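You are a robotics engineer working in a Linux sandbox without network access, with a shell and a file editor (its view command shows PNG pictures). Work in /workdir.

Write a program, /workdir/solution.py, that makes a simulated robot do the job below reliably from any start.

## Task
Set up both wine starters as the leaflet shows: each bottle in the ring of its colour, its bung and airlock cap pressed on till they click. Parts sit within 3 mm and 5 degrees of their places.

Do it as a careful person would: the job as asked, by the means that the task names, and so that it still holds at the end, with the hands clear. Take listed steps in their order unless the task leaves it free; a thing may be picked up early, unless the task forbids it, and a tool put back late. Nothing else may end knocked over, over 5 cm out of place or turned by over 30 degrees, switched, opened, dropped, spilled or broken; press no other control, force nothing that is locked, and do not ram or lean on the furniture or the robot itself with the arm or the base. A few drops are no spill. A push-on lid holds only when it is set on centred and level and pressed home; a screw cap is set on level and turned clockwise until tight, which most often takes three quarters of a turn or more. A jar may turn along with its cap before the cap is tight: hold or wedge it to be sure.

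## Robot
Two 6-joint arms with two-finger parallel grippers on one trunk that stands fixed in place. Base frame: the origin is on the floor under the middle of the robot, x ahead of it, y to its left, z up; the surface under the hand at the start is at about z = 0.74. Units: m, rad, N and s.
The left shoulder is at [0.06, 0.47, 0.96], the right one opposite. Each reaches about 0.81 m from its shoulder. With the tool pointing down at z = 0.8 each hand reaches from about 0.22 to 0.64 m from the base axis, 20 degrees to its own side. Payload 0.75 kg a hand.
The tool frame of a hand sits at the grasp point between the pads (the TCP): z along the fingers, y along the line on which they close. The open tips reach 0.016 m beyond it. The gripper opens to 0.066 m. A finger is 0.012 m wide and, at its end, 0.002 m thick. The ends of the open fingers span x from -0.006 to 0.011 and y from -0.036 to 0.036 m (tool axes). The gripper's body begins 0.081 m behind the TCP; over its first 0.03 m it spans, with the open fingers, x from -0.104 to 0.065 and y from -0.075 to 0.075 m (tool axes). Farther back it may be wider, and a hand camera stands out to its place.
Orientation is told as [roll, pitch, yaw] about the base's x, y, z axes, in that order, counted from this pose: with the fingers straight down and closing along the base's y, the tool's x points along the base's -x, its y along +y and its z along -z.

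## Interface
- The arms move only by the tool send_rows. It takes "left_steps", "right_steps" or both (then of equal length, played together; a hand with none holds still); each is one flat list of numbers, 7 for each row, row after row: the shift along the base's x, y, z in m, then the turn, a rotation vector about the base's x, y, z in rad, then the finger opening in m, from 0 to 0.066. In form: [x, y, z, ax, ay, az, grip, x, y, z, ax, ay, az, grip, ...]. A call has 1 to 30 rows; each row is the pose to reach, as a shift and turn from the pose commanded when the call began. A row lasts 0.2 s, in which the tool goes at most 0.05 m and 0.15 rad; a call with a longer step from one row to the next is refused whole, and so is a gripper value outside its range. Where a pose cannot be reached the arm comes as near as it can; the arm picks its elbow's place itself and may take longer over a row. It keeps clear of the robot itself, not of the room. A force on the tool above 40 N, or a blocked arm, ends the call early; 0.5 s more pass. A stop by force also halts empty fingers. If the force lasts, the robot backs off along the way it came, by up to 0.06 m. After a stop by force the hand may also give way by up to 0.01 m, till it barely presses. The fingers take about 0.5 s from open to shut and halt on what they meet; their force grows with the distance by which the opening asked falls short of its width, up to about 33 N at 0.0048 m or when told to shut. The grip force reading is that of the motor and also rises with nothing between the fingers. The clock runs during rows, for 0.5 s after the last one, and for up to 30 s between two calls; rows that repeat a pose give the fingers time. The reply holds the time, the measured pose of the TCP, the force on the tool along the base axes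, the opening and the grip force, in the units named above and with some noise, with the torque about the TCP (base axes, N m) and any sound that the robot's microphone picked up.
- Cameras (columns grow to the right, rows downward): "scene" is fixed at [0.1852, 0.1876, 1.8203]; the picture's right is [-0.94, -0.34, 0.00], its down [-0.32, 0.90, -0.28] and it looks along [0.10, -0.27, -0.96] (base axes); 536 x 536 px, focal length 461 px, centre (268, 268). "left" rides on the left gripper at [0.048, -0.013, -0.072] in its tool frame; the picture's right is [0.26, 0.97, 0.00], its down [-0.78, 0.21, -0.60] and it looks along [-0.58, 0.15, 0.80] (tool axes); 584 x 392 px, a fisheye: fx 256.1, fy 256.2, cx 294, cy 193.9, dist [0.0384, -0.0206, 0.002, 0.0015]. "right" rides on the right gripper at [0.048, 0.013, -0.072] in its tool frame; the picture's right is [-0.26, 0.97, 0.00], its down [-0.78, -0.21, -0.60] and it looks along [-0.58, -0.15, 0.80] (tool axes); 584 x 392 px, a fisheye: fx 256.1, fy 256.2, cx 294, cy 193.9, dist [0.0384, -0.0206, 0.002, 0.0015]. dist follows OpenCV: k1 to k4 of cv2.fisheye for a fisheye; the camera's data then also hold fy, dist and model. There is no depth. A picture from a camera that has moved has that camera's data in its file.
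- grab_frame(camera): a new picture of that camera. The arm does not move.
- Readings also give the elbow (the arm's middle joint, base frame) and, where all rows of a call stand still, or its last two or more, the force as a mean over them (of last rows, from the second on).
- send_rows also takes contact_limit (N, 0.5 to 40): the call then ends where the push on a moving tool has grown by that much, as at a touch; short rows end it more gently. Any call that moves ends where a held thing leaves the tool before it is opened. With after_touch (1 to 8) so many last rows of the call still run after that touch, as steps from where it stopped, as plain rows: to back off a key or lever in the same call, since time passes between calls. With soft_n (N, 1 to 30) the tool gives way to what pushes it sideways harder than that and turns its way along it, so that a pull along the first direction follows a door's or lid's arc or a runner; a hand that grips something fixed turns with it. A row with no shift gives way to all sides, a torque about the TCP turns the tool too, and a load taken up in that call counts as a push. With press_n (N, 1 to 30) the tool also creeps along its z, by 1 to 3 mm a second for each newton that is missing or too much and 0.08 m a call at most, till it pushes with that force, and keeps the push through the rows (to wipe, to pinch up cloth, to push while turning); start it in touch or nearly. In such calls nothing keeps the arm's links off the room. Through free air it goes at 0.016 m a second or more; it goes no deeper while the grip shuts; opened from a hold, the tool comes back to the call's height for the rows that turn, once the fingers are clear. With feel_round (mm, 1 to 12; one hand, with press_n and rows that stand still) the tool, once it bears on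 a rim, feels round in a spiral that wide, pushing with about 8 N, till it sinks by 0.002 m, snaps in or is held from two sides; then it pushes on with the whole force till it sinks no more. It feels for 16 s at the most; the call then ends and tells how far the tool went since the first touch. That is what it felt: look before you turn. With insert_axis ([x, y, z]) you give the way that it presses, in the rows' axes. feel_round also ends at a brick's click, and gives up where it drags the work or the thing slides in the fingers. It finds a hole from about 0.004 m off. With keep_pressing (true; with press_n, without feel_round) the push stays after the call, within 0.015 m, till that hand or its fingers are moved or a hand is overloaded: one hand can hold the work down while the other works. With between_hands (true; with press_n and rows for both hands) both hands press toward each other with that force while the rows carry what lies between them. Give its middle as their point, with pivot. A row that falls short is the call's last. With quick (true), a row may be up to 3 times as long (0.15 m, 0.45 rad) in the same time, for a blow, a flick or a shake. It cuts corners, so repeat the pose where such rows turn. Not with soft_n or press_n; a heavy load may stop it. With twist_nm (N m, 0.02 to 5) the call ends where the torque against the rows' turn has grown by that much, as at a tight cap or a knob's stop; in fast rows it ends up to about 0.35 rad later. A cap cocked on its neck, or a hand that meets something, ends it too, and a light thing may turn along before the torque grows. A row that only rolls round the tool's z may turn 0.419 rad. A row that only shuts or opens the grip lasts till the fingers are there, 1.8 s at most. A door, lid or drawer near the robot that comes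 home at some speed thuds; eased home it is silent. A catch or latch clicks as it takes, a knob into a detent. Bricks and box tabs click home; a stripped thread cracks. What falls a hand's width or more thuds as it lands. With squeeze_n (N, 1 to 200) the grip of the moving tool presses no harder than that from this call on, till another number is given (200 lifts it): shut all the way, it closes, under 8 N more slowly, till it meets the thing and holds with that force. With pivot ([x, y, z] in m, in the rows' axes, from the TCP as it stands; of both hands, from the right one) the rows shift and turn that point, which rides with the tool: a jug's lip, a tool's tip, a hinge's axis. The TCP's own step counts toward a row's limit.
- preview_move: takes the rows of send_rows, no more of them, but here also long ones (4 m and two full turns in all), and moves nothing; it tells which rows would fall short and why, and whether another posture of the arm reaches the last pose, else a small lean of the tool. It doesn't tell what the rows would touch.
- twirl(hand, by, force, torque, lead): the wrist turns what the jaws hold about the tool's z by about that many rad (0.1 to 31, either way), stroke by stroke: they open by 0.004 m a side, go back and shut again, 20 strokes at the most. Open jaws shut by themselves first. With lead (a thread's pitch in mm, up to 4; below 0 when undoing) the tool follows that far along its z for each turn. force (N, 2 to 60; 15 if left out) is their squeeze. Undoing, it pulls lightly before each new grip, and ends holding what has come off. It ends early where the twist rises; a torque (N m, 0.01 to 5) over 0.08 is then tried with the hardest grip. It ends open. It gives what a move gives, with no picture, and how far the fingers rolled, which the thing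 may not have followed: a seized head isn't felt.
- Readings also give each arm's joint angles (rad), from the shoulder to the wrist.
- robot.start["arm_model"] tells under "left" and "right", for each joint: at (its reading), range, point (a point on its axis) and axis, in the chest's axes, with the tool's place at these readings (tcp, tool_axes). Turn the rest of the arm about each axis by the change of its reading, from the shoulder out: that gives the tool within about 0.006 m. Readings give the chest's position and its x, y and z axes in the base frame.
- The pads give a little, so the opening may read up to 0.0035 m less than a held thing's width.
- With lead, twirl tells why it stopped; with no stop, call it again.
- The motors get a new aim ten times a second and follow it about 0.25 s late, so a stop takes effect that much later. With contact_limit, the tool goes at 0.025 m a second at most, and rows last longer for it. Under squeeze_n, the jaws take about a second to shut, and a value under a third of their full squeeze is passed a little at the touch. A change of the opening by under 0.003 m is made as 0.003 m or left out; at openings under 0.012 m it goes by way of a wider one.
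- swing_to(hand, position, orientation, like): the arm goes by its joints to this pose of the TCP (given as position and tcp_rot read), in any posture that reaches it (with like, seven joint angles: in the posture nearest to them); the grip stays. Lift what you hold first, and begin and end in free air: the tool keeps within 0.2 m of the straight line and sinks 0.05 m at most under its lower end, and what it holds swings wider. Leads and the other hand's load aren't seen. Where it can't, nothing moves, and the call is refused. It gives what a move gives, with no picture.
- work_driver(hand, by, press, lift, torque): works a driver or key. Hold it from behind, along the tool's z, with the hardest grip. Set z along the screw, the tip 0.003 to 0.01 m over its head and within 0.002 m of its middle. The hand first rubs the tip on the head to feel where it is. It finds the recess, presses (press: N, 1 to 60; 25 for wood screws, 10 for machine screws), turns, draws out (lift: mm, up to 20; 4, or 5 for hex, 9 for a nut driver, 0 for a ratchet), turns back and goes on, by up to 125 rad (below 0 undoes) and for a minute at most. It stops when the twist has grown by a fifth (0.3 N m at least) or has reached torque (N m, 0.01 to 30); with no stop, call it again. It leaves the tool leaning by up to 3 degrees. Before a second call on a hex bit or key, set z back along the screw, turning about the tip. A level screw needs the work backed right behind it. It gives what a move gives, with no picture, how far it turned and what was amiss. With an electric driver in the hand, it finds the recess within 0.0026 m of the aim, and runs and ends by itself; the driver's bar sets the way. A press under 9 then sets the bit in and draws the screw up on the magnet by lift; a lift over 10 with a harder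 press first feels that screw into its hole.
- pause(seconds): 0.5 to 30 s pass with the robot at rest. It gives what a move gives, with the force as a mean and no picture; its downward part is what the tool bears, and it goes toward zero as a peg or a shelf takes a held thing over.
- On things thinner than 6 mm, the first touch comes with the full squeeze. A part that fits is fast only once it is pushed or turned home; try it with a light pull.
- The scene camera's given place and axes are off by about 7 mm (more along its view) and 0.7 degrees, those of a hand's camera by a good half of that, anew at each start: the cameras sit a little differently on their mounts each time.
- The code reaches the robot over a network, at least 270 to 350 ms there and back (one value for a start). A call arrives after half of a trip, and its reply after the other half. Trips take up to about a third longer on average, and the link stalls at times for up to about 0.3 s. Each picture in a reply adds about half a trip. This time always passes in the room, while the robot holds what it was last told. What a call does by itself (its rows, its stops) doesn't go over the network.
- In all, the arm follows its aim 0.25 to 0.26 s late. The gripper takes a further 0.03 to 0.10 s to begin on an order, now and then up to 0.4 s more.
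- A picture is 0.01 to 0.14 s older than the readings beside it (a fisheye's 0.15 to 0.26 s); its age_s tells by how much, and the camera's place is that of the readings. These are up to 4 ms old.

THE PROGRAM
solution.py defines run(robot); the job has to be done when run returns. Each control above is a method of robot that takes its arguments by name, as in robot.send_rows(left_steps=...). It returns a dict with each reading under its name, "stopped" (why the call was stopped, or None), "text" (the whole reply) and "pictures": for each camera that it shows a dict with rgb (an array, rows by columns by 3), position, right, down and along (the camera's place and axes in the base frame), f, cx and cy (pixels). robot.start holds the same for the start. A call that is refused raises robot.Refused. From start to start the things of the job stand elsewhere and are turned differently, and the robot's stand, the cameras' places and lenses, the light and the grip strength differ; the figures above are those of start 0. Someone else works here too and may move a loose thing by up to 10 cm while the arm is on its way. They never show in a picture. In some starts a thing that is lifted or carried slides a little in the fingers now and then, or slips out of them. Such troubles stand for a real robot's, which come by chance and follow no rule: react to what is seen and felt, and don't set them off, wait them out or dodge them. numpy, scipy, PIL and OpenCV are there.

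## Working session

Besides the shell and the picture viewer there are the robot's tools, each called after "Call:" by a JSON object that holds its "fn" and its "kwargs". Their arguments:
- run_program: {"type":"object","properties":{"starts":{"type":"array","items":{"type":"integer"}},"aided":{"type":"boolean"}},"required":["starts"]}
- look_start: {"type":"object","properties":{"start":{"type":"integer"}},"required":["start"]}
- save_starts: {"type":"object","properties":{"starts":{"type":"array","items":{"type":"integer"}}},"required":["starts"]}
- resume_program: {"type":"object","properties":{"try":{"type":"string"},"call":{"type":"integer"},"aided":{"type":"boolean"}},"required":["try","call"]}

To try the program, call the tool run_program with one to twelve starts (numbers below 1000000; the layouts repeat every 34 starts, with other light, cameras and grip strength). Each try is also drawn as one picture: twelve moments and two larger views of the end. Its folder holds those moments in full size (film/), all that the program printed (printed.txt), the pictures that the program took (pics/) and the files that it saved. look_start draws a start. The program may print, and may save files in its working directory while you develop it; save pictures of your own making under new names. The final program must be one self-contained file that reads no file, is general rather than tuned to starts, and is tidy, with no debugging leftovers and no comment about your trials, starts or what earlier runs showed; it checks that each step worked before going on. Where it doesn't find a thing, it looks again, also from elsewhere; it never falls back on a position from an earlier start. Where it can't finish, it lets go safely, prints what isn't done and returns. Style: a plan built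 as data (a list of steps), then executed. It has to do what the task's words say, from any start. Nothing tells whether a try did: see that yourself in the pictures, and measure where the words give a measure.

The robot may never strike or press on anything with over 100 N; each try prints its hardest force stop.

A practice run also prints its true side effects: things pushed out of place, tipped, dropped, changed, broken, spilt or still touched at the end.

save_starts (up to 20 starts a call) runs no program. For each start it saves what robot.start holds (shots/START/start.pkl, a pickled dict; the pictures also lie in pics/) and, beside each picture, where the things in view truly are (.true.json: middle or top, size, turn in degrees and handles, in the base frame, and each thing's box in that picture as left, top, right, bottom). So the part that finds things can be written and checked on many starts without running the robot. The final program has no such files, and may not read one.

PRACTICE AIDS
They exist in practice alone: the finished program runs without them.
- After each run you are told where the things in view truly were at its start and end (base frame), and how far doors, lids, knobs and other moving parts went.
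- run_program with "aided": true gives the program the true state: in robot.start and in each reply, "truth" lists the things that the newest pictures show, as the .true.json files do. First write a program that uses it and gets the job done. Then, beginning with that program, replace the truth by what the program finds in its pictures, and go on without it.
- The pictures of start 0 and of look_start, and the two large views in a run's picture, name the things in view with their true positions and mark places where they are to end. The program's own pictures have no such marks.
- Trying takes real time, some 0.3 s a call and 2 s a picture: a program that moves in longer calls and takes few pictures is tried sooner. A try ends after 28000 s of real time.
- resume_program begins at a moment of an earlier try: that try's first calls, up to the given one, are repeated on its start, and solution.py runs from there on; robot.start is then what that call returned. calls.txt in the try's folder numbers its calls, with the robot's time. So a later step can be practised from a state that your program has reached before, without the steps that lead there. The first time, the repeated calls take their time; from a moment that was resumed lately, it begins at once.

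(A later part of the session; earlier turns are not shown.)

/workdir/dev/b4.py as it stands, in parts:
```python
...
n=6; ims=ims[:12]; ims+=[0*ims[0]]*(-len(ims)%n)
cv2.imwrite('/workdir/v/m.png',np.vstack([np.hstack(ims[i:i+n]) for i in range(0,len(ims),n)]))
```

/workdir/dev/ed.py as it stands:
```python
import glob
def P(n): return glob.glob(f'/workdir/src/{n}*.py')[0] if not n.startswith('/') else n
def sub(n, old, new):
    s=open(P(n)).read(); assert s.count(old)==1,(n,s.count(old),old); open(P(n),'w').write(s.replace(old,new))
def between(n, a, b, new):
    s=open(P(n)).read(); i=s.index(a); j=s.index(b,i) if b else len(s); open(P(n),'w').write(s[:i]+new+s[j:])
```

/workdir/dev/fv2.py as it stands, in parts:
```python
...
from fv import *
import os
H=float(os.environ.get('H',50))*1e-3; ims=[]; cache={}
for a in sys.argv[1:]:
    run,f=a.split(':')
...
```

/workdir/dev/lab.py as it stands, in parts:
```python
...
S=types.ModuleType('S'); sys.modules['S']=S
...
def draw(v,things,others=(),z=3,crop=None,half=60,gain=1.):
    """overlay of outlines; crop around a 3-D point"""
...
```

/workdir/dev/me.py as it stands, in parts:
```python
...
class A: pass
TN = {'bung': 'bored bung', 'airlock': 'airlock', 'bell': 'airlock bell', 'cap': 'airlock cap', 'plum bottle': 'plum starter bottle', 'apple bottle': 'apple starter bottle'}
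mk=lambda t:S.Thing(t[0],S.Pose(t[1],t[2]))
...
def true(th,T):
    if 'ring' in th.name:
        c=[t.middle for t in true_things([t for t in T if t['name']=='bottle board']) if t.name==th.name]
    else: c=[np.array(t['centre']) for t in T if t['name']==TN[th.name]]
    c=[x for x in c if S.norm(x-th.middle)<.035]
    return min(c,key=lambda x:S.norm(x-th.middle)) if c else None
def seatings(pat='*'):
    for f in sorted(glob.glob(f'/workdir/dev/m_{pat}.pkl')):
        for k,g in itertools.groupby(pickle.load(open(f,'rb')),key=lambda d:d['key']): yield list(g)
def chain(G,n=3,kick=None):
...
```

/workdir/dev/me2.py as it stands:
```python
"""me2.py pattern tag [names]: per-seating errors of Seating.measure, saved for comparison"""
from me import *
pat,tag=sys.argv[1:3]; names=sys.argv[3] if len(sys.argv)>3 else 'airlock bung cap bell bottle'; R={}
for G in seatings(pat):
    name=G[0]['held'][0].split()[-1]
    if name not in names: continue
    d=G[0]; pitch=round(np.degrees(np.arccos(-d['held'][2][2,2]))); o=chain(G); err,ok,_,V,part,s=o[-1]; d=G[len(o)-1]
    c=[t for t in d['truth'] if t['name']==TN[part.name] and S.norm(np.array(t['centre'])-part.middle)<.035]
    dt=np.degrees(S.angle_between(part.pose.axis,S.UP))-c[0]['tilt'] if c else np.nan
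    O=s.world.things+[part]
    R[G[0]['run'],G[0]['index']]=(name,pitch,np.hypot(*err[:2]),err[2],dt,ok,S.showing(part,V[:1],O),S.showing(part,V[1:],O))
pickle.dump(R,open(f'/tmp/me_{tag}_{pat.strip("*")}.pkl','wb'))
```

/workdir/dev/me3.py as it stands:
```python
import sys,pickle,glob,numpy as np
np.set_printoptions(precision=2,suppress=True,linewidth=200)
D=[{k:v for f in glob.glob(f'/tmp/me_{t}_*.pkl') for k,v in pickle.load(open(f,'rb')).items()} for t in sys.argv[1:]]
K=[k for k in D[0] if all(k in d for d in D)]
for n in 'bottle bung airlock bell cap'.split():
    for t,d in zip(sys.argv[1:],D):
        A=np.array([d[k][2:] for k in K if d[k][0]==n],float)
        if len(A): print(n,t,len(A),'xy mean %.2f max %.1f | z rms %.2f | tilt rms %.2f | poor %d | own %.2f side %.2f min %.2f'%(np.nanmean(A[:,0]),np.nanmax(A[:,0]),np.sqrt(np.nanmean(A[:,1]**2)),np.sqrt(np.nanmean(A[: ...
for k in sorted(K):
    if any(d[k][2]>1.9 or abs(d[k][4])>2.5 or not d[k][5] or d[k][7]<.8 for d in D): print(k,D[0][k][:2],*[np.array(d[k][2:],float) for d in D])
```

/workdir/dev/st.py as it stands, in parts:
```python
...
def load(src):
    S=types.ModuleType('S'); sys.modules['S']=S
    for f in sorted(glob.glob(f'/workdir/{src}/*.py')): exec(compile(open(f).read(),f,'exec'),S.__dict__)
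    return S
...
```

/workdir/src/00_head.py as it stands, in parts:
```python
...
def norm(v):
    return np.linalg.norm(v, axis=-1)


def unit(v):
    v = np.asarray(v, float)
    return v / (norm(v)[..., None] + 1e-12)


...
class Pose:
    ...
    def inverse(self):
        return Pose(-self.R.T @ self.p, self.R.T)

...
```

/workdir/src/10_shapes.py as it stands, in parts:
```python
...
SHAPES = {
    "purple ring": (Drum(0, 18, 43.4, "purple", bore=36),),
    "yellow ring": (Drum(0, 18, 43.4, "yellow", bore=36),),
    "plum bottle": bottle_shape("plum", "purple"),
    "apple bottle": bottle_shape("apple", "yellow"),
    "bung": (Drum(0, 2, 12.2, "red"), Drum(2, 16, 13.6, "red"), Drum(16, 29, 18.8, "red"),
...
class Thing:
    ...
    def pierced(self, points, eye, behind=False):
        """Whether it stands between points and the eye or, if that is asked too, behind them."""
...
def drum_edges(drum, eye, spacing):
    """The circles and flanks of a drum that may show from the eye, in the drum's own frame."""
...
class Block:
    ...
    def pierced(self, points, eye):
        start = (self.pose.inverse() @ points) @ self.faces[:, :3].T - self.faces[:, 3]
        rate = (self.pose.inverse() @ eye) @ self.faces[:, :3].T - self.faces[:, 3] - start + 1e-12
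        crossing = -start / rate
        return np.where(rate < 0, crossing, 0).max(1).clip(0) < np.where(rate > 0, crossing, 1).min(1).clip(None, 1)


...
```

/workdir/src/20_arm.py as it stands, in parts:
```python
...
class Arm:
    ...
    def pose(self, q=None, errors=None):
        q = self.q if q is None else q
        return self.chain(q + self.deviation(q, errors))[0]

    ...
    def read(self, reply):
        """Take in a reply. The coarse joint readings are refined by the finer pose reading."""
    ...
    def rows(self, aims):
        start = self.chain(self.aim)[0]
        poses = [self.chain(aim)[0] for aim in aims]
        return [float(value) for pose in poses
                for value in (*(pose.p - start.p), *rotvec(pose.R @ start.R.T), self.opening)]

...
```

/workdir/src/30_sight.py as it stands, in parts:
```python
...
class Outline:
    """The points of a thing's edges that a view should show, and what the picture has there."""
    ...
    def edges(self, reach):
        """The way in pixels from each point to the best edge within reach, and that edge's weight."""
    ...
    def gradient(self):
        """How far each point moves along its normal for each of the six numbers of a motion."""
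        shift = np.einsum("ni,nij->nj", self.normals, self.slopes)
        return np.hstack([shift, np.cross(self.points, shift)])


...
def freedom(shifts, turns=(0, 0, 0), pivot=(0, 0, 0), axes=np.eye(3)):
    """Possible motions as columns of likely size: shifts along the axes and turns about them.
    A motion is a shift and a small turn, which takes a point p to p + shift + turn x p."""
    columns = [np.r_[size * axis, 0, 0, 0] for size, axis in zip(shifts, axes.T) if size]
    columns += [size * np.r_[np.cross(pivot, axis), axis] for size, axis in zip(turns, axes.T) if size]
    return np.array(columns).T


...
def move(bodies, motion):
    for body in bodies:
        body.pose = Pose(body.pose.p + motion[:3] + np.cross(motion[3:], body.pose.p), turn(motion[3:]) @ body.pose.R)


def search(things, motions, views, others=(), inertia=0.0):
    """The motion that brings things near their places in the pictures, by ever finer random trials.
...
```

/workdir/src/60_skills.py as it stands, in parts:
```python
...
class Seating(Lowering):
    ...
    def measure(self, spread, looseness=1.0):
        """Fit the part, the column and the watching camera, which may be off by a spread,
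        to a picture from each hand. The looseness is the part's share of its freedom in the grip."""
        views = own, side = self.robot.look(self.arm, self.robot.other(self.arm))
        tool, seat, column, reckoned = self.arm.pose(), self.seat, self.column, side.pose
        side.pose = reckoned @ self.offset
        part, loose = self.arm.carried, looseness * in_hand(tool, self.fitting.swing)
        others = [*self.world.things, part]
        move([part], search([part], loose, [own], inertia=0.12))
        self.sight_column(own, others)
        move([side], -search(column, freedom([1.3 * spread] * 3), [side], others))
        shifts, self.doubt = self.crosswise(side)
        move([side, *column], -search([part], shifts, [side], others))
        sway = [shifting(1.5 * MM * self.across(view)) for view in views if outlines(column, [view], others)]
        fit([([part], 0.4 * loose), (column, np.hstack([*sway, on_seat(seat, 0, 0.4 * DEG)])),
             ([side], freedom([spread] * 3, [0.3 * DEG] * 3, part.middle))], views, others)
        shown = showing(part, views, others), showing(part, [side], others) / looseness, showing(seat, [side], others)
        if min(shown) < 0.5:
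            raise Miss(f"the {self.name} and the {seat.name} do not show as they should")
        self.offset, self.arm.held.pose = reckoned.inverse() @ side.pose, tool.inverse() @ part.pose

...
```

```bash
cd /workdir/dev && python3 - <<'E'
from ed import *
sub('60','''        sway = [shifting''','''        move([part], search([part], loose, views, others, inertia=0.02))
        sway = [shifting''')
E
time (python3 me2.py '033*' n1 'airlock bell' & python3 me2.py '02*' n1 'airlock bell'; wait); python3 me3.py old n1
```

```text
airlock old 51 xy mean 1.17 max 2.5 | z rms 1.52 | tilt rms 1.86 | poor 0 | own 1.44 side 1.41 min 0.61
airlock n1 51 xy mean 1.19 max 2.5 | z rms 1.52 | tilt rms 1.80 | poor 0 | own 1.43 side 1.45 min 0.61
bell old 46 xy mean 0.79 max 2.3 | z rms 0.67 | tilt rms 1.94 | poor 1 | own 1.00 side 1.26 min 0.28
bell n1 46 xy mean 0.89 max 5.6 | z rms 0.73 | tilt rms 1.91 | poor 1 | own 1.04 side 1.24 min 0.26
('024_start12', 298) ('airlock', 38) [ 0.84  0.45 -2.81  1.    1.7   1.03] [ 0.87  0.42 -2.81  1.    1.7   1.04]
('024_start12', 503) ('bell', 58) [ 2.   -2.92  2.17  1.    1.42  1.6 ] [ 1.97 -3.02  1.96  1.    1.29  1.61]
('024_start13', 299) ('airlock', 46) [ 1.27  3.41 -3.72  1.    1.5   0.61] [ 1.39  3.27 -3.72  1.    1.51  0.61]
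('024_start3', 291) ('airlock', 38) [ 2.06  0.49 -0.64  1.    1.11  1.08] [ 1.59  1.3  -0.44  1.    1.03  1.35]
('024_start3', 345) ('airlock', 36) [2.01 1.45 0.98 1.   1.01 1.14] [2.08 1.52 0.74 1.   1.04 1.17]
('024_start3', 401) ('bell', 34) [ 0.39 -0.05 -1.73  1.    1.42  0.76] [ 0.33 -0.07 -1.66  1.    1.4   0.76]
('024_start4', 295) ('airlock', 57) [ 1.53  0.28 -5.57  1.    1.4   1.23] [ 1.53  0.28 -5.57  1.    1.4   1.23]
('024_start6', 433) ('bell', 42) [ 0.46  0.07 -3.33  1.    1.46  0.96] [ 0.51  0.17 -3.34  1.    1.46  0.95]
('024_start7', 302) ('airlock', 45) [ 0.65  0.58 -3.11  1.    1.68  1.07] [ 0.82  0.54 -3.58  1.    1.6   1.1 ]
('027_start15', 453) ('bell', 42) [ 1.35 -0.27 -2.61  1.    1.3   0.77] [ 1.34 -0.27 -2.62  1.    1.3   0.77]
('027_start15', 509) ('bell', 42) [ 0.51 -0.28 -2.82  1.    0.94  1.36] [ 0.5  -0.28 -2.84  1.    0.98  1.36]
('027_start17', 464) ('bell', 61) [ 1.45 -0.25 -3.78  1.    1.19  1.4 ] [ 1.54 -0.3  -3.85  1.    1.26  1.4 ]
('027_start18', 684) ('airlock', 56) [ 0.81  2.51 -2.97  1.    1.75  1.24] [ 0.82  2.42 -3.06  1.    1.67  1.19]
('027_start20', 303) ('airlock', 45) [ 0.6   1.36 -3.2   1.    1.79  0.98] [ 0.61  1.35 -3.2   1.    1.78  1.  ]
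('027_start20', 472) ('bell', 60) [ 0.75 -0.74 -3.14  1.    1.12  1.18] [ 0.78 -0.74 -3.09  1.    1.13  1.13]
('027_start23', 357) ('airlock', 56) [ 1.9   3.5  -4.45  1.    1.48  0.81] [ 1.69  3.5  -4.63  1.    1.46  0.74]
('027_start23', 764) ('bell', 41) [ 0.94  0.65 -3.11  1.    1.09  1.65] [ 0.9   0.66 -3.1   1.    1.1   1.65]
('027_start25', 331) ('airlock', 27) [2.52 2.81 0.45 1.   1.38 1.36] [2.52 2.81 0.45 1.   1.38 1.36]
('027_start25', 390) ('airlock', 58) [ 0.63  1.83 -3.04  1.    1.41  1.12] [ 0.3   1.44 -1.44  1.    1.46  1.32]
('033_start43', 306) ('airlock', 47) [ 0.11  2.02 -2.54  1.    1.78  0.7 ] [0.17 1.8  0.19 1.   1.75 1.55]
('033_start43', 482) ('bell', 35) [2.31 1.96 0.34 0.   1.64 0.28] [2.33 1.97 0.34 0.   1.64 0.26]
('033_start46', 474) ('airlock', 70) [ 1.43  1.99 -4.5   1.    1.53  0.67] [ 1.85  2.15 -4.06  1.    1.46  0.62]
('033_start51', 310) ('airlock', 26) [2.09 1.93 0.65 1.   1.36 1.65] [2.08 1.96 0.64 1.   1.36 1.64]
('033_start51', 369) ('airlock', 37) [ 1.92  2.04 -0.04  1.    1.4   1.51] [ 1.98  2.12 -0.07  1.    1.38  1.52]
('033_start51', 496) ('bell', 61) [ 1.25 -0.69 -4.2   1.    1.54  1.59] [ 1.24 -0.7  -4.26  1.    1.57  1.59]
('033_start54', 485) ('bell', 47) [ 0.68  0.94 -7.34  1.    1.24  0.64] [ 0.68  0.94 -7.06  1.    1.24  0.64]
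('033_start55', 538) ('bell', 56) [0.85 0.59 0.3  1.   0.87 0.91] [5.65 1.79 0.36 1.   1.51 0.53]
('033_start56', 303) ('airlock', 26) [2.06 1.23 0.35 1.   1.49 1.85] [2.06 1.23 0.35 1.   1.5  1.85]
real	0m59.260s
user	1m27.152s
sys	0m2.374s
```

```bash
cd /workdir/dev && cat > me4.py <<'E'
"""me4.py run:index ... : overlays after the chain"""
from me import *
ims=[]
for a in sys.argv[1:]:
    run,i=a.split(':'); G=next(G for G in seatings(run) if G[0]['index']==int(i)); o=chain(G); err,ok,_,V,part,s=o[-1]
    for v in V:
        c=part.pose@(0.3*part.height*S.UP); half=int(np.clip(.062/S.norm(c-v.pose.p)*256,20,190))
        im=cv2.resize(draw(v,[part,*s.column],s.world.things+[part],z=260/half,crop=c,half=half),(520,520))
        if v.pose.R[2,1]>0: im=np.ascontiguousarray(im[::-1,::-1])
        cv2.putText(im,a,(4,16),0,.5,(255,255,0),1); ims.append(im[:,60:460])
n=4; ims+=[0*ims[0]]*(-len(ims)%n)
cv2.imwrite('/workdir/v/m.png',np.vstack([np.hstack(ims[i:i+n]) for i in range(0,len(ims),n)]))
E
python3 me4.py 024_start4:295 024_start13:299 027_start23:357 027_start20:303
```

```text
(no output)
```

View /workdir/v/m.png

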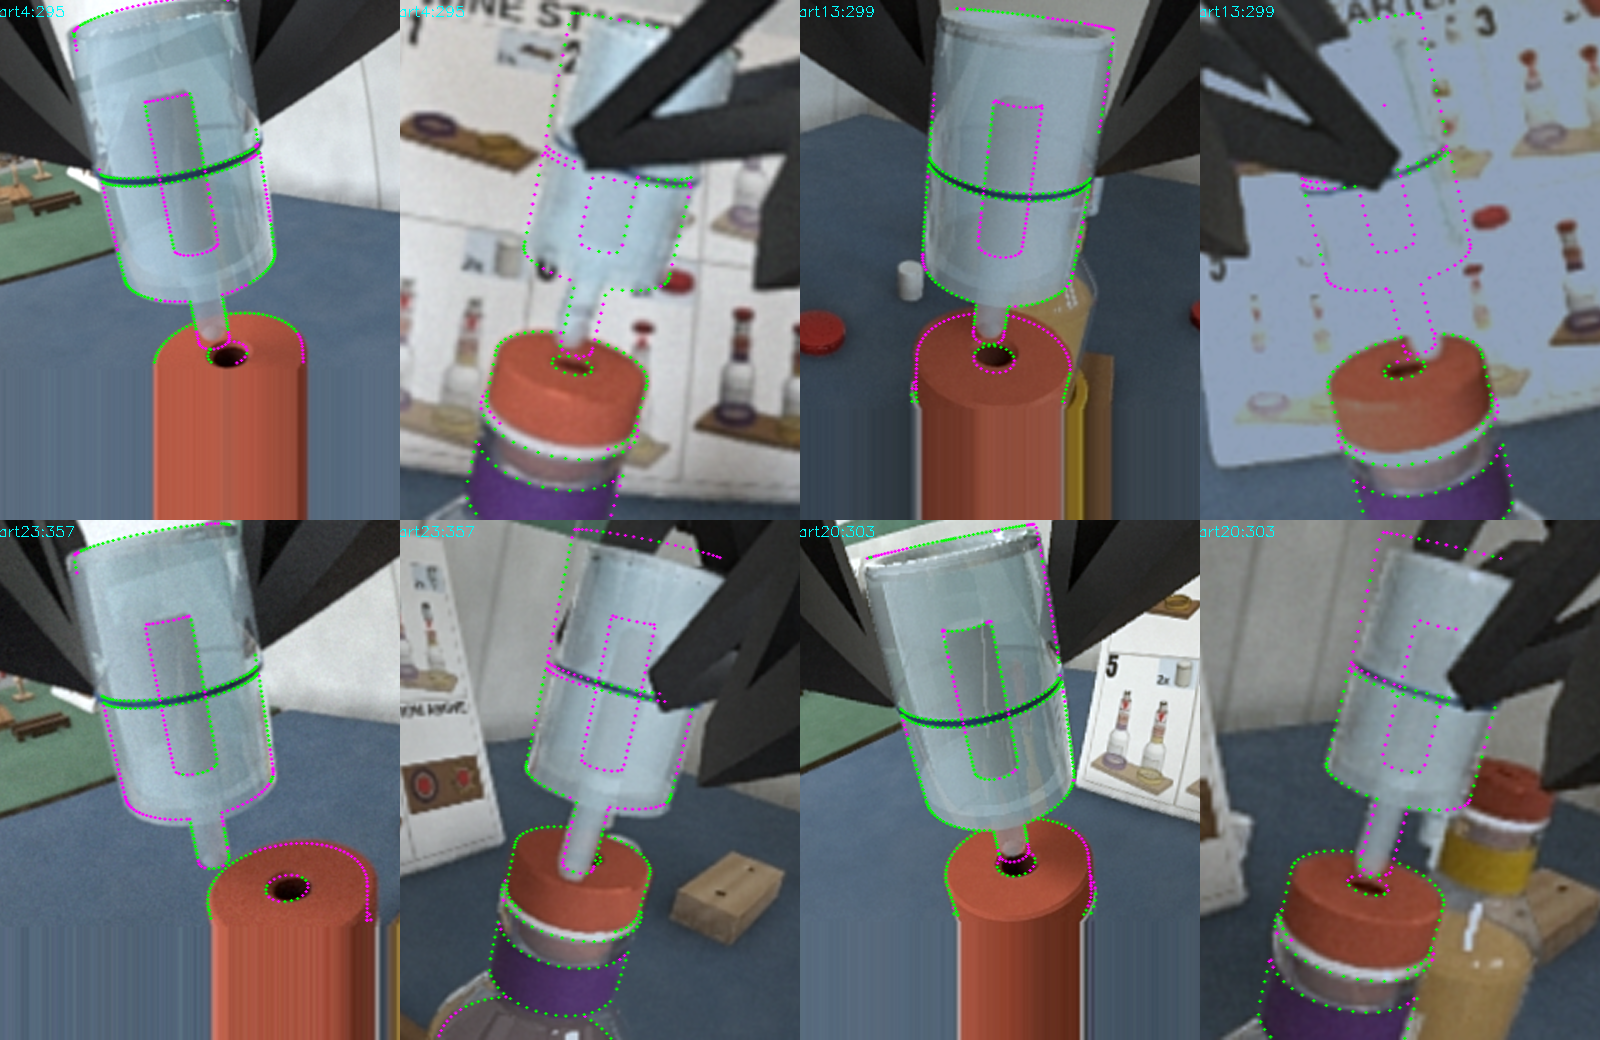

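```bash
cd /workdir/dev && python3 - <<'E'
import pickle,glob,numpy as np
np.set_printoptions(precision=1,suppress=True,linewidth=200)
D={k:v for f in glob.glob('/tmp/me_old_*.pkl') for k,v in pickle.load(open(f,'rb')).items()}
for k,v in sorted(D.items(),key=lambda kv:kv[1][1]):
    if v[0]=='airlock': print(k,v[1],np.array(v[2:],float))
E
python3 - <<'E'
import json,glob
f=sorted(glob.glob('/workdir/shots/*/pics/*.true.json'))[:1] or sorted(glob.glob('/workdir/shots/*/*.true.json'))[:1]
print(f); T=json.load(open(f[0])); 
T=T if isinstance(T,list) else T.get('things',T)
for t in T:
    if t['name'].startswith('airlock'): print(t)
E
```

```text
('024_start4', 420) 26 [1.7 1.3 0.2 1.  1.2 1.6]
('024_start6', 378) 26 [0.6 1.5 1.2 1.  1.3 1.5]
('024_start7', 361) 26 [1.5 1.6 0.1 1.  1.4 1.8]
('033_start45', 320) 26 [ 0.8  1.6 -0.1  1.   1.5  1.8]
('033_start51', 310) 26 [2.1 1.9 0.7 1.  1.4 1.7]
('033_start56', 303) 26 [2.1 1.2 0.3 1.  1.5 1.8]
('024_start11', 299) 27 [1.  1.8 0.3 1.  1.5 1.6]
('024_start11', 352) 27 [1.4 0.9 0.1 1.  1.5 1.6]
('024_start13', 479) 27 [1.3 0.4 1.3 1.  1.  1.4]
('024_start9', 341) 27 [1.1 0.8 0.3 1.  1.2 1.8]
('027_start17', 301) 27 [1.6 0.8 0.5 1.  1.4 1.5]
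('027_start18', 553) 27 [1.1 1.3 1.3 1.  1.2 1.7]
('027_start21', 340) 27 [ 1.   2.  -0.2  1.   1.4  1.8]
('027_start25', 331) 27 [2.5 2.8 0.4 1.  1.4 1.4]
('027_start32', 388) 27 [1.1 2.1 0.3 1.  1.3 1.8]
('033_start43', 373) 27 [ 1.   0.7 -0.1  1.   1.5  1.7]
('033_start55', 333) 27 [0.7 2.  0.2 1.  1.3 2. ]
('027_start20', 359) 28 [ 1.8  0.9 -1.7  1.   1.3  1.8]
('033_start45', 382) 28 [0.7 1.  0.1 1.  1.4 1.7]
('033_start56', 360) 28 [1.1 1.2 0.1 1.  1.3 1.6]
('033_start54', 363) 29 [ 1.4  0.6 -1.2  1.   1.1  1.2]
('024_start3', 345) 36 [2.  1.4 1.  1.  1.  1.1]
('033_start49', 403) 36 [1.4 1.4 0.9 1.  1.2 1.5]
('027_start15', 337) 37 [ 1.8  0.9 -1.5  1.   1.4  1.8]
('033_start49', 341) 37 [ 1.4  1.5 -1.3  1.   1.2  1.7]
('033_start51', 369) 37 [ 1.9  2.  -0.   1.   1.4  1.5]
('024_start12', 298) 38 [ 0.8  0.4 -2.8  1.   1.7  1. ]
('024_start3', 291) 38 [ 2.1  0.5 -0.6  1.   1.1  1.1]
('027_start15', 391) 38 [ 0.9  1.1 -2.4  1.   1.5  1.2]
('027_start17', 355) 38 [ 0.9 -0.1  0.7  1.   1.3  1.5]
('033_start46', 415) 38 [ 1.   1.2 -1.2  1.   1.5  1.4]
('024_start6', 326) 43 [ 1.3  0.6 -2.1  1.   1.8  1.1]
('033_start55', 391) 44 [ 1.   0.4 -0.9  1.   1.6  1.1]
('024_start7', 302) 45 [ 0.7  0.6 -3.1  1.   1.7  1.1]
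('024_start9', 290) 45 [ 1.2  0.9 -1.2  1.   1.7  1. ]
('027_start20', 303) 45 [ 0.6  1.4 -3.2  1.   1.8  1. ]
('027_start21', 404) 45 [ 0.8  1.1 -1.3  1.   1.8  1.1]
('033_start54', 301) 45 [ 0.2  1.4 -0.9  1.   1.7  1.3]
('024_start13', 299) 46 [ 1.3  3.4 -3.7  1.   1.5  0.6]
('027_start32', 329) 46 [ 1.3  1.2 -1.7  1.   1.5  1.3]
('033_start43', 306) 47 [ 0.1  2.  -2.5  1.   1.8  0.7]
('024_start12', 382) 53 [0.8 1.5 0.6 1.  1.3 2.2]
('024_start13', 419) 53 [ 0.4  1.9 -0.6  1.   1.6  1.2]
('027_start23', 566) 54 [ 0.3 -0.2  0.5  1.   1.6  1.7]
('027_start18', 354) 56 [ 1.   0.7 -1.   1.   1.6  1.5]
('027_start18', 684) 56 [ 0.8  2.5 -3.   1.   1.8  1.2]
('027_start23', 357) 56 [ 1.9  3.5 -4.5  1.   1.5  0.8]
('024_start4', 295) 57 [ 1.5  0.3 -5.6  1.   1.4  1.2]
('027_start25', 390) 58 [ 0.6  1.8 -3.   1.   1.4  1.1]
('027_start23', 625) 65 [0.5 1.6 0.9 1.  1.6 1.5]
('033_start46', 474) 70 [ 1.4  2.  -4.5  1.   1.5  0.7]
['/workdir/shots/0/pics/000_left.true.json']
{'name': 'airlock', 'centre': [0.286, -0.234, 0.779], 'size': [0.035, 0.035, 0.078], 'yaw': -111.0, 'tilt': 0, 'foot_top_z': [0.74, 0.818], 'box': [52, -53, 151, 35]}
{'name': 'airlock bell', 'centre': [0.464, 0.117, 0.755], 'size': [0.022, 0.022, 0.03], 'yaw': 177.0, 'tilt': 0, 'foot_top_z': [0.74, 0.77], 'box': [355, 188, 377, 214]}
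{'name': 'airlock', 'centre': [0.464, -0.456, 0.758], 'size': [0.035, 0.035, 0.078], 'yaw': 16.0, 'tilt': 90, 'foot_top_z': [0.733, 0.782], 'box': [2, 95, 35, 129]}
{'name': 'airlock bell', 'centre': [0.345, -0.317, 0.755], 'size': [0.022, 0.022, 0.03], 'yaw': -178.0, 'tilt': 0, 'foot_top_z': [0.74, 0.77], 'box': [50, 22, 87, 59]}
{'name': 'airlock cap', 'centre': [0.269, -0.4, 0.746], 'size': [0.043, 0.043, 0.012], 'yaw': -110.0, 'tilt': 0, 'foot_top_z': [0.74, 0.752], 'box': [36, -33, 67, 10]}
{'name': 'airlock cap', 'centre': [0.625, -0.126, 0.746], 'size': [0.043, 0.043, 0.012], 'yaw': 101.0, 'tilt': 0, 'foot_top_z': [0.74, 0.752], 'box': [167, 223, 195, 248]}
```

```bash
cd /workdir/dev && python3 - <<'E'
from ed import *
sub('60','''        move([part], search([part], loose, views, others, inertia=0.02))
''','')
s=open('me2.py').read()
s=s.replace("pat,tag=","import os\nexec(os.environ.get('X',''))\npat,tag=")
open('me2.py','w').write(s)
E
cat > al.py <<'E'
def airlock(b0=46.8,b1=48.3,br=17.3,top=78,bot=23,r=17.2,bore=14.9,t0=27,t1=61,tr=5,f=77,fr=18.1,stem=3.8,tip=0):
    D=S.Drum
    S.SHAPES['airlock']=(D(tip,bot,stem,'pale'),D(bot,top,r,'pale',bore=bore),D(b0,b1,br,'dark','sleeve'),D(t0,t1,tr,'dark','sleeve'),D(f,f,fr,'white','face',14.9))
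E
run(){ X="exec(open('al.py').read()); airlock($2)" python3 me2.py '0*' $1 airlock; }
(run b1 "b0=47.8,b1=49.3" & run b2 "b0=48.8,b1=50.3"; wait); python3 me3.py old b1 b2 | grep airlock
```

```text
airlock old 51 xy mean 1.17 max 2.5 | z rms 1.52 | tilt rms 1.86 | poor 0 | own 1.44 side 1.41 min 0.61
airlock b1 51 xy mean 0.84 max 1.9 | z rms 1.17 | tilt rms 1.03 | poor 1 | own 1.52 side 1.60 min 0.40
airlock b2 51 xy mean 0.65 max 1.6 | z rms 0.96 | tilt rms 0.83 | poor 1 | own 1.49 side 1.58 min 0.46
('024_start12', 298) ('airlock', 38) [ 0.84  0.45 -2.81  1.    1.7   1.03] [ 0.45  0.9  -0.02  1.    1.63  1.47] [ 0.49  0.37 -0.08  1.    1.37  1.45]
('024_start13', 299) ('airlock', 46) [ 1.27  3.41 -3.72  1.    1.5   0.61] [ 1.81  4.35 -2.23  0.    0.96  0.4 ] [ 1.56  4.32 -2.23  0.    0.95  0.46]
('024_start3', 291) ('airlock', 38) [ 2.06  0.49 -0.64  1.    1.11  1.08] [ 1.62  0.66 -0.69  1.    1.02  1.37] [0.54 0.77 1.65 1.   1.18 1.24]
('024_start3', 345) ('airlock', 36) [2.01 1.45 0.98 1.   1.01 1.14] [1.15 0.78 0.49 1.   1.29 1.23] [0.47 0.41 0.47 1.   1.34 1.29]
('024_start4', 295) ('airlock', 57) [ 1.53  0.28 -5.57  1.    1.4   1.23] [ 0.76  0.73 -2.8   1.    1.73  1.55] [ 0.49 -0.    0.59  1.    1.67  1.45]
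('024_start7', 302) ('airlock', 45) [ 0.65  0.58 -3.11  1.    1.68  1.07] [ 0.8   0.18 -2.57  1.    1.62  1.54] [ 0.75 -0.47 -1.74  1.    1.7   1.59]
('027_start18', 684) ('airlock', 56) [ 0.81  2.51 -2.97  1.    1.75  1.24] [ 0.14  1.63 -1.59  1.    1.65  1.58] [0.94 1.52 0.44 1.   1.83 1.57]
('027_start20', 303) ('airlock', 45) [ 0.6   1.36 -3.2   1.    1.79  0.98] [ 0.58  1.06 -1.37  1.    1.75  1.5 ] [0.75 1.   2.36 1.   1.67 1.61]
('027_start23', 357) ('airlock', 56) [ 1.9   3.5  -4.45  1.    1.48  0.81] [ 1.52  1.95 -1.99  1.    1.56  1.59] [0.49 1.8  0.04 1.   1.86 1.82]
('027_start25', 331) ('airlock', 27) [2.52 2.81 0.45 1.   1.38 1.36] [1.88 1.76 0.81 1.   1.48 1.32] [1.46 0.2  0.95 1.   1.47 0.99]
('027_start25', 390) ('airlock', 58) [ 0.63  1.83 -3.04  1.    1.41  1.12] [ 0.44  0.94 -1.31  1.    1.6   1.6 ] [0.83 0.98 0.23 1.   1.69 1.62]
('033_start43', 306) ('airlock', 47) [ 0.11  2.02 -2.54  1.    1.78  0.7 ] [ 0.53  1.43 -0.48  1.    1.8   1.33] [0.36 1.45 1.08 1.   1.73 1.45]
('033_start46', 474) ('airlock', 70) [ 1.43  1.99 -4.5   1.    1.53  0.67] [ 0.51  0.99 -0.49  1.    1.69  1.38] [0.71 1.39 0.01 1.   2.1  1.68]
('033_start51', 310) ('airlock', 26) [2.09 1.93 0.65 1.   1.36 1.65] [1.6  1.43 0.63 1.   1.66 1.54] [1.22 0.77 0.54 1.   1.55 1.6 ]
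('033_start51', 369) ('airlock', 37) [ 1.92  2.04 -0.04  1.    1.4   1.51] [ 1.2   1.45 -0.2   1.    1.7   1.6 ] [ 0.61  0.91 -0.11  1.    1.73  1.75]
('033_start56', 303) ('airlock', 26) [2.06 1.23 0.35 1.   1.49 1.85] [1.51 0.59 0.27 1.   1.68 1.9 ] [ 0.92 -0.34  0.22  1.    1.56  1.72]
```

```bash
cd /workdir/dev && cat > dim.py <<'E'
"""dim.py name: linearised estimate of a shape's dimensions from the recorded seatings"""
from me import *
import os,collections
exec(open('al.py').read()); exec(os.environ.get('X',''))
name=sys.argv[1]; D=S.SHAPES[name if name!='bottle' else 'plum bottle']
P=[]
for i,d in enumerate(D):
    if d.form=='glass': continue
    P+=[('z',i,d.top),('r',i,d.radius)]+[('z',i,d.bottom)]*(d.form!='face')+[('r',i,d.bore)]*(d.bore>0)
def labelled(thing,view,others):
    for i,d in enumerate(thing.drums):
        if d.form=='glass': continue
        class One(S.Thing):
            def lines(s,v):
                eye=s.pose.inverse()@v.pose.p/S.MM; sp=max(S.norm(v.pose.p-s.middle)/S.MM*3/v.focal[0],1.)
                for points,along,outward in S.drum_edges(d,eye,sp):
                    points,keep=s.pose@(points*S.MM),slice(None); along,outward=along@s.pose.R.T,outward@s.pose.R.T
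                    if d.form=='solid': keep=~s.pierced(points+.04*S.MM*outward,v.pose.p,behind=True)
                    yield d.colour,points[keep],along[keep],outward[keep]
        one=One(thing.name,thing.pose)
        if not list(one.lines(view)): continue
        O=S.Outline(one,view,[o for o in others if o is not thing])
        if len(O): yield i,d,O
H=np.zeros((len(P),)*2); g=np.zeros(len(P)); cnt=np.zeros((len(P),2))
for G in seatings('0*'):
    if G[0]['held'][0].split()[-1]!=name: continue
    o=chain(G); err,ok,_,V,part,s=o[-1]
    if not ok: continue
    others=s.world.things+[part]; rows=[];ys=[];ws=[]
    for k,v in enumerate(V):
        for i,d,O in labelled(part,v,others):
            ways,w=O.edges(2.5); w=w/(1+(ways/1.5)**2); loc=part.pose.inverse()@O.points/S.MM; sh=O.gradient(); r=S.norm(loc[:,:2])
            J=np.zeros((len(O),len(P)+6+3+2)); rad=S.unit(loc*[1,1,0])@part.pose.R.T
            for j,(kind,di,val) in enumerate(P):
                if di!=i: continue
                m=np.abs((loc[:,2] if kind=='z' else r)-val)<1e-3
                J[m,j]=(sh[:,:3]*(part.pose.axis if kind=='z' else rad)).sum(1)[m]*S.MM; cnt[j]+=w[m].sum(),m.sum()
            J[:,len(P):len(P)+6]=sh@S.freedom([.003]*3,[.05]*3,part.middle)
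            if k: J[:,len(P)+6:len(P)+9]=sh@S.freedom([.0015]*3)
            J[:,len(P)+9+k]=.3
            rows.append(J);ys.append(ways);ws.append(w)
    J,y,w=np.vstack(rows),np.concatenate(ys),np.concatenate(ws)/1.5**2
    A=(J.T*w)@J; b=(J.T*w)@y; n=len(P); A[n:,n:]+=np.eye(11); K=A[:n,n:]@np.linalg.inv(A[n:,n:])
    H+=A[:n,:n]-K@A[n:,:n]; g+=b[:n]-K@b[n:]
prior=np.array([1e5 if (k,i,v) in eval(os.environ.get('FIX','[]')) else 30. for k,i,v in P])
C=np.linalg.inv(H+np.diag(prior)); x=C@g
for p,a,c,n in zip(P,x,np.sqrt(np.diag(C)),cnt): print(p,'%+.2f -> %.2f  sd %.2f  support %.2f of %d'%(a,p[2]+a,c,n[0]/max(n[1],1),n[1]))
E
(X="airlock(b0=48.5,b1=50)" FIX="[('z',1,78),('r',1,17.2)]" python3 dim.py airlock > /tmp/a.txt 2>&1 & FIX="[('z',2,156.5),('r',2,19.9)]" python3 dim.py bottle > /tmp/b.txt 2>&1; wait); cat /tmp/a.txt /tmp/b.txt
```

```text
('z', 0, 23) +0.00 -> 23.00  sd 0.18  support 0.00 of 0
('r', 0, 3.8) -0.07 -> 3.73  sd 0.03  support 0.78 of 1864
('z', 0, 0) +0.79 -> 0.79  sd 0.08  support 0.71 of 768
('z', 1, 78) -0.00 -> 78.00  sd 0.00  support 0.65 of 2585
('r', 1, 17.2) +0.00 -> 17.20  sd 0.00  support 0.71 of 10006
('z', 1, 23) +0.71 -> 23.71  sd 0.05  support 0.82 of 2814
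('r', 1, 14.9) +0.00 -> 14.90  sd 0.18  support 0.69 of 64
('z', 2, 50) +0.38 -> 50.38  sd 0.04  support 0.93 of 2325
('r', 2, 17.3) +0.25 -> 17.55  sd 0.03  support 0.89 of 4760
('z', 2, 48.5) +0.51 -> 49.01  sd 0.04  support 0.86 of 2435
('z', 3, 61) +0.42 -> 61.42  sd 0.10  support 0.05 of 651
('r', 3, 5) -0.10 -> 4.90  sd 0.02  support 0.30 of 5262
('z', 3, 27) +0.84 -> 27.84  sd 0.08  support 0.17 of 864
('z', 4, 77) +0.23 -> 77.23  sd 0.03  support 0.47 of 5127
('r', 4, 18.1) -0.34 -> 17.76  sd 0.04  support 0.52 of 2454
('r', 4, 14.9) -0.26 -> 14.64  sd 0.04  support 0.43 of 2673
('z', 0, 95) -0.52 -> 94.48  sd 0.06  support 0.69 of 4698
('r', 0, 30.1) +0.40 -> 30.50  sd 0.03  support 0.57 of 14215
('z', 0, 5) +0.51 -> 5.51  sd 0.11  support 0.70 of 2216
('z', 1, 147) -0.39 -> 146.61  sd 0.04  support 0.70 of 1887
('r', 1, 19.1) -0.25 -> 18.85  sd 0.03  support 0.72 of 5125
('z', 1, 130) -1.12 -> 128.88  sd 0.05  support 0.72 of 2263
('z', 2, 156.5) +0.00 -> 156.50  sd 0.00  support 0.67 of 3976
('r', 2, 19.9) +0.00 -> 19.90  sd 0.00  support 0.67 of 2064
('r', 2, 14.7) +0.07 -> 14.77  sd 0.03  support 0.66 of 1912
```

```bash
cd /workdir/dev && A="b0=49.0,b1=50.4,br=17.55,bot=23.7,tip=0.8,t0=27.8,t1=61.4,tr=4.9,f=77.2,fr=17.75,stem=3.75"; run(){ X="exec(open('al.py').read()); airlock($2)" python3 me2.py '0*' $1 airlock; }
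(X="airlock($A)" FIX="[('z',1,78),('r',1,17.2)]" python3 dim.py airlock > /tmp/a.txt 2>&1 & run b3 "$A"; wait); cat /tmp/a.txt; python3 me3.py b2 b3 | grep airlock; cat > mz.py <<'E'
import sys,pickle,glob,numpy as np
for t in sys.argv[1:]:
    D={k:v for f in glob.glob(f'/tmp/me_{t}_*.pkl') for k,v in pickle.load(open(f,'rb')).items()}
    for n in 'bottle bung airlock bell cap'.split():
        A=np.array([v[2:] for v in D.values() if v[0]==n],float)
        if len(A): print(t,n,'z median %.2f sd %.2f'%(np.nanmedian(A[:,1]),np.nanstd(A[:,1])),'tilt mean %.2f'%np.nanmean(A[:,2]))
E
python3 mz.py old b2 b3
```

```text
('z', 0, 23.7) +0.00 -> 23.70  sd 0.18  support 0.00 of 0
('r', 0, 3.75) -0.02 -> 3.73  sd 0.03  support 0.83 of 1860
('z', 0, 0.8) +0.52 -> 1.32  sd 0.08  support 0.82 of 764
('z', 1, 78) -0.00 -> 78.00  sd 0.00  support 0.68 of 2607
('r', 1, 17.2) +0.00 -> 17.20  sd 0.00  support 0.73 of 9803
('z', 1, 23.7) +0.43 -> 24.13  sd 0.05  support 0.86 of 2815
('r', 1, 14.9) -0.00 -> 14.90  sd 0.18  support 0.79 of 77
('z', 2, 50.4) +0.25 -> 50.65  sd 0.04  support 0.93 of 2343
('r', 2, 17.55) +0.02 -> 17.57  sd 0.03  support 0.91 of 4785
('z', 2, 49.0) +0.28 -> 49.28  sd 0.04  support 0.89 of 2442
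('z', 3, 61.4) +0.52 -> 61.92  sd 0.09  support 0.06 of 638
('r', 3, 4.9) -0.02 -> 4.88  sd 0.02  support 0.31 of 5165
('z', 3, 27.8) +0.49 -> 28.29  sd 0.07  support 0.25 of 842
('z', 4, 77.2) +0.15 -> 77.35  sd 0.03  support 0.48 of 5151
('r', 4, 17.75) -0.19 -> 17.56  sd 0.03  support 0.53 of 2481
('r', 4, 14.9) -0.28 -> 14.62  sd 0.04  support 0.42 of 2670
airlock b2 51 xy mean 0.65 max 1.6 | z rms 0.96 | tilt rms 0.83 | poor 1 | own 1.49 side 1.58 min 0.46
airlock b3 51 xy mean 0.87 max 11.7 | z rms 1.51 | tilt rms 0.50 | poor 1 | own 1.61 side 1.72 min 0.33
('024_start13', 299) ('airlock', 46) [ 1.56  4.32 -2.23  0.    0.95  0.46] [ 11.66 -10.01  -0.73   0.     1.8    0.33]
old bottle z median -1.64 sd 0.73 tilt mean 0.21
old bung z median 0.83 sd 0.46 tilt mean -0.31
old airlock z median 1.26 sd 0.76 tilt mean -0.86
old bell z median -0.20 sd 0.66 tilt mean -1.11
old cap z median -0.09 sd 0.75 tilt mean 0.30
b2 airlock z median 0.41 sd 0.84 tilt mean 0.27
b3 airlock z median 0.23 sd 1.51 tilt mean -0.04
```

```bash
cd /workdir/dev && A="b0=49.3,b1=50.7,br=17.55,bot=24.2,tip=1.4,t0=28.3,t1=62,tr=4.9,f=77.4,fr=17.5,stem=3.75"; sed -i "s/'face',14.9/'face',fb/; s/tip=0)/tip=0,fb=14.9)/" al.py; A="$A,fb=14.6,bore=14.6"; run(){ X="exec(open('al.py').read()); airlock($2)" python3 me2.py '0*' $1 airlock; }
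(X="airlock($A)" FIX="[('z',1,78),('r',1,17.2)]" python3 dim.py airlock > /tmp/a.txt 2>&1 & run b4 "$A"; wait); cat /tmp/a.txt; python3 me3.py b3 b4 | grep airlock; python3 mz.py b4
(FIX="[('z',2,29),('r',2,18.8)]" python3 dim.py bung > /tmp/a.txt 2>&1; FIX="[('z',0,0)]" python3 dim.py cap >> /tmp/a.txt 2>&1) & FIX="[('z',0,0.8)]" python3 dim.py bell > /tmp/b.txt 2>&1; wait; cat /tmp/a.txt /tmp/b.txt
```

```text
('z', 0, 24.2) +0.00 -> 24.20  sd 0.18  support 0.00 of 0
('r', 0, 3.75) -0.00 -> 3.75  sd 0.03  support 0.85 of 1850
('z', 0, 1.4) +0.34 -> 1.74  sd 0.07  support 0.85 of 756
('z', 1, 78) -0.00 -> 78.00  sd 0.00  support 0.69 of 2603
('r', 1, 17.2) +0.00 -> 17.20  sd 0.00  support 0.74 of 9856
('z', 1, 24.2) +0.28 -> 24.48  sd 0.05  support 0.86 of 2826
('r', 1, 14.6) -0.00 -> 14.60  sd 0.18  support 0.78 of 76
('z', 2, 50.7) +0.16 -> 50.86  sd 0.04  support 0.92 of 2337
('r', 2, 17.55) -0.04 -> 17.51  sd 0.03  support 0.91 of 4773
('z', 2, 49.3) +0.18 -> 49.48  sd 0.04  support 0.90 of 2436
('z', 3, 62) +0.38 -> 62.38  sd 0.06  support 0.11 of 633
('r', 3, 4.9) -0.04 -> 4.86  sd 0.02  support 0.33 of 5144
('z', 3, 28.3) +0.28 -> 28.58  sd 0.07  support 0.26 of 843
('z', 4, 77.4) +0.09 -> 77.49  sd 0.03  support 0.50 of 5152
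('r', 4, 17.5) -0.09 -> 17.41  sd 0.03  support 0.53 of 2524
('r', 4, 14.6) -0.24 -> 14.36  sd 0.04  support 0.47 of 2628
airlock b3 51 xy mean 0.87 max 11.7 | z rms 1.51 | tilt rms 0.50 | poor 1 | own 1.61 side 1.72 min 0.33
airlock b4 51 xy mean 0.65 max 1.6 | z rms 0.77 | tilt rms 0.53 | poor 1 | own 1.65 side 1.74 min 0.51
('024_start13', 299) ('airlock', 46) [ 11.66 -10.01  -0.73   0.     1.8    0.33] [ 1.6   3.97 -2.23  0.    0.75  0.51]
b4 airlock z median -0.17 sd 0.76 tilt mean -0.08
('z', 0, 2) +0.00 -> 2.00  sd 0.18  support 0.00 of 0
('r', 0, 12.2) -0.66 -> 11.54  sd 0.07  support 0.62 of 1637
('z', 0, 0) +0.81 -> 0.81  sd 0.08  support 0.62 of 1637
('z', 1, 16) +0.00 -> 16.00  sd 0.18  support 0.00 of 0
('r', 1, 13.6) -0.15 -> 13.45  sd 0.03  support 0.79 of 1888
('z', 1, 2) +1.35 -> 3.35  sd 0.07  support 0.73 of 1094
('z', 2, 29) -0.00 -> 29.00  sd 0.00  support 0.95 of 2830
('r', 2, 18.8) +0.00 -> 18.80  sd 0.00  support 0.84 of 5293
('z', 2, 16) +0.28 -> 16.28  sd 0.06  support 0.78 of 1569
('z', 3, 29) +0.31 -> 29.31  sd 0.05  support 0.52 of 1370
('r', 3, 5) +0.18 -> 5.18  sd 0.05  support 0.52 of 1370
('z', 0, 12) -0.84 -> 11.16  sd 0.07  support 0.85 of 2826
('r', 0, 21.5) +0.04 -> 21.54  sd 0.04  support 0.88 of 6861
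('z', 0, 0) +0.00 -> 0.00  sd 0.00  support 0.91 of 3276
('z', 0, 29.1) +0.50 -> 29.60  sd 0.07  support 0.62 of 1125
('r', 0, 11) +0.26 -> 11.26  sd 0.03  support 0.66 of 5188
('z', 0, 0.8) -0.00 -> 0.80  sd 0.00  support 0.64 of 1880
```

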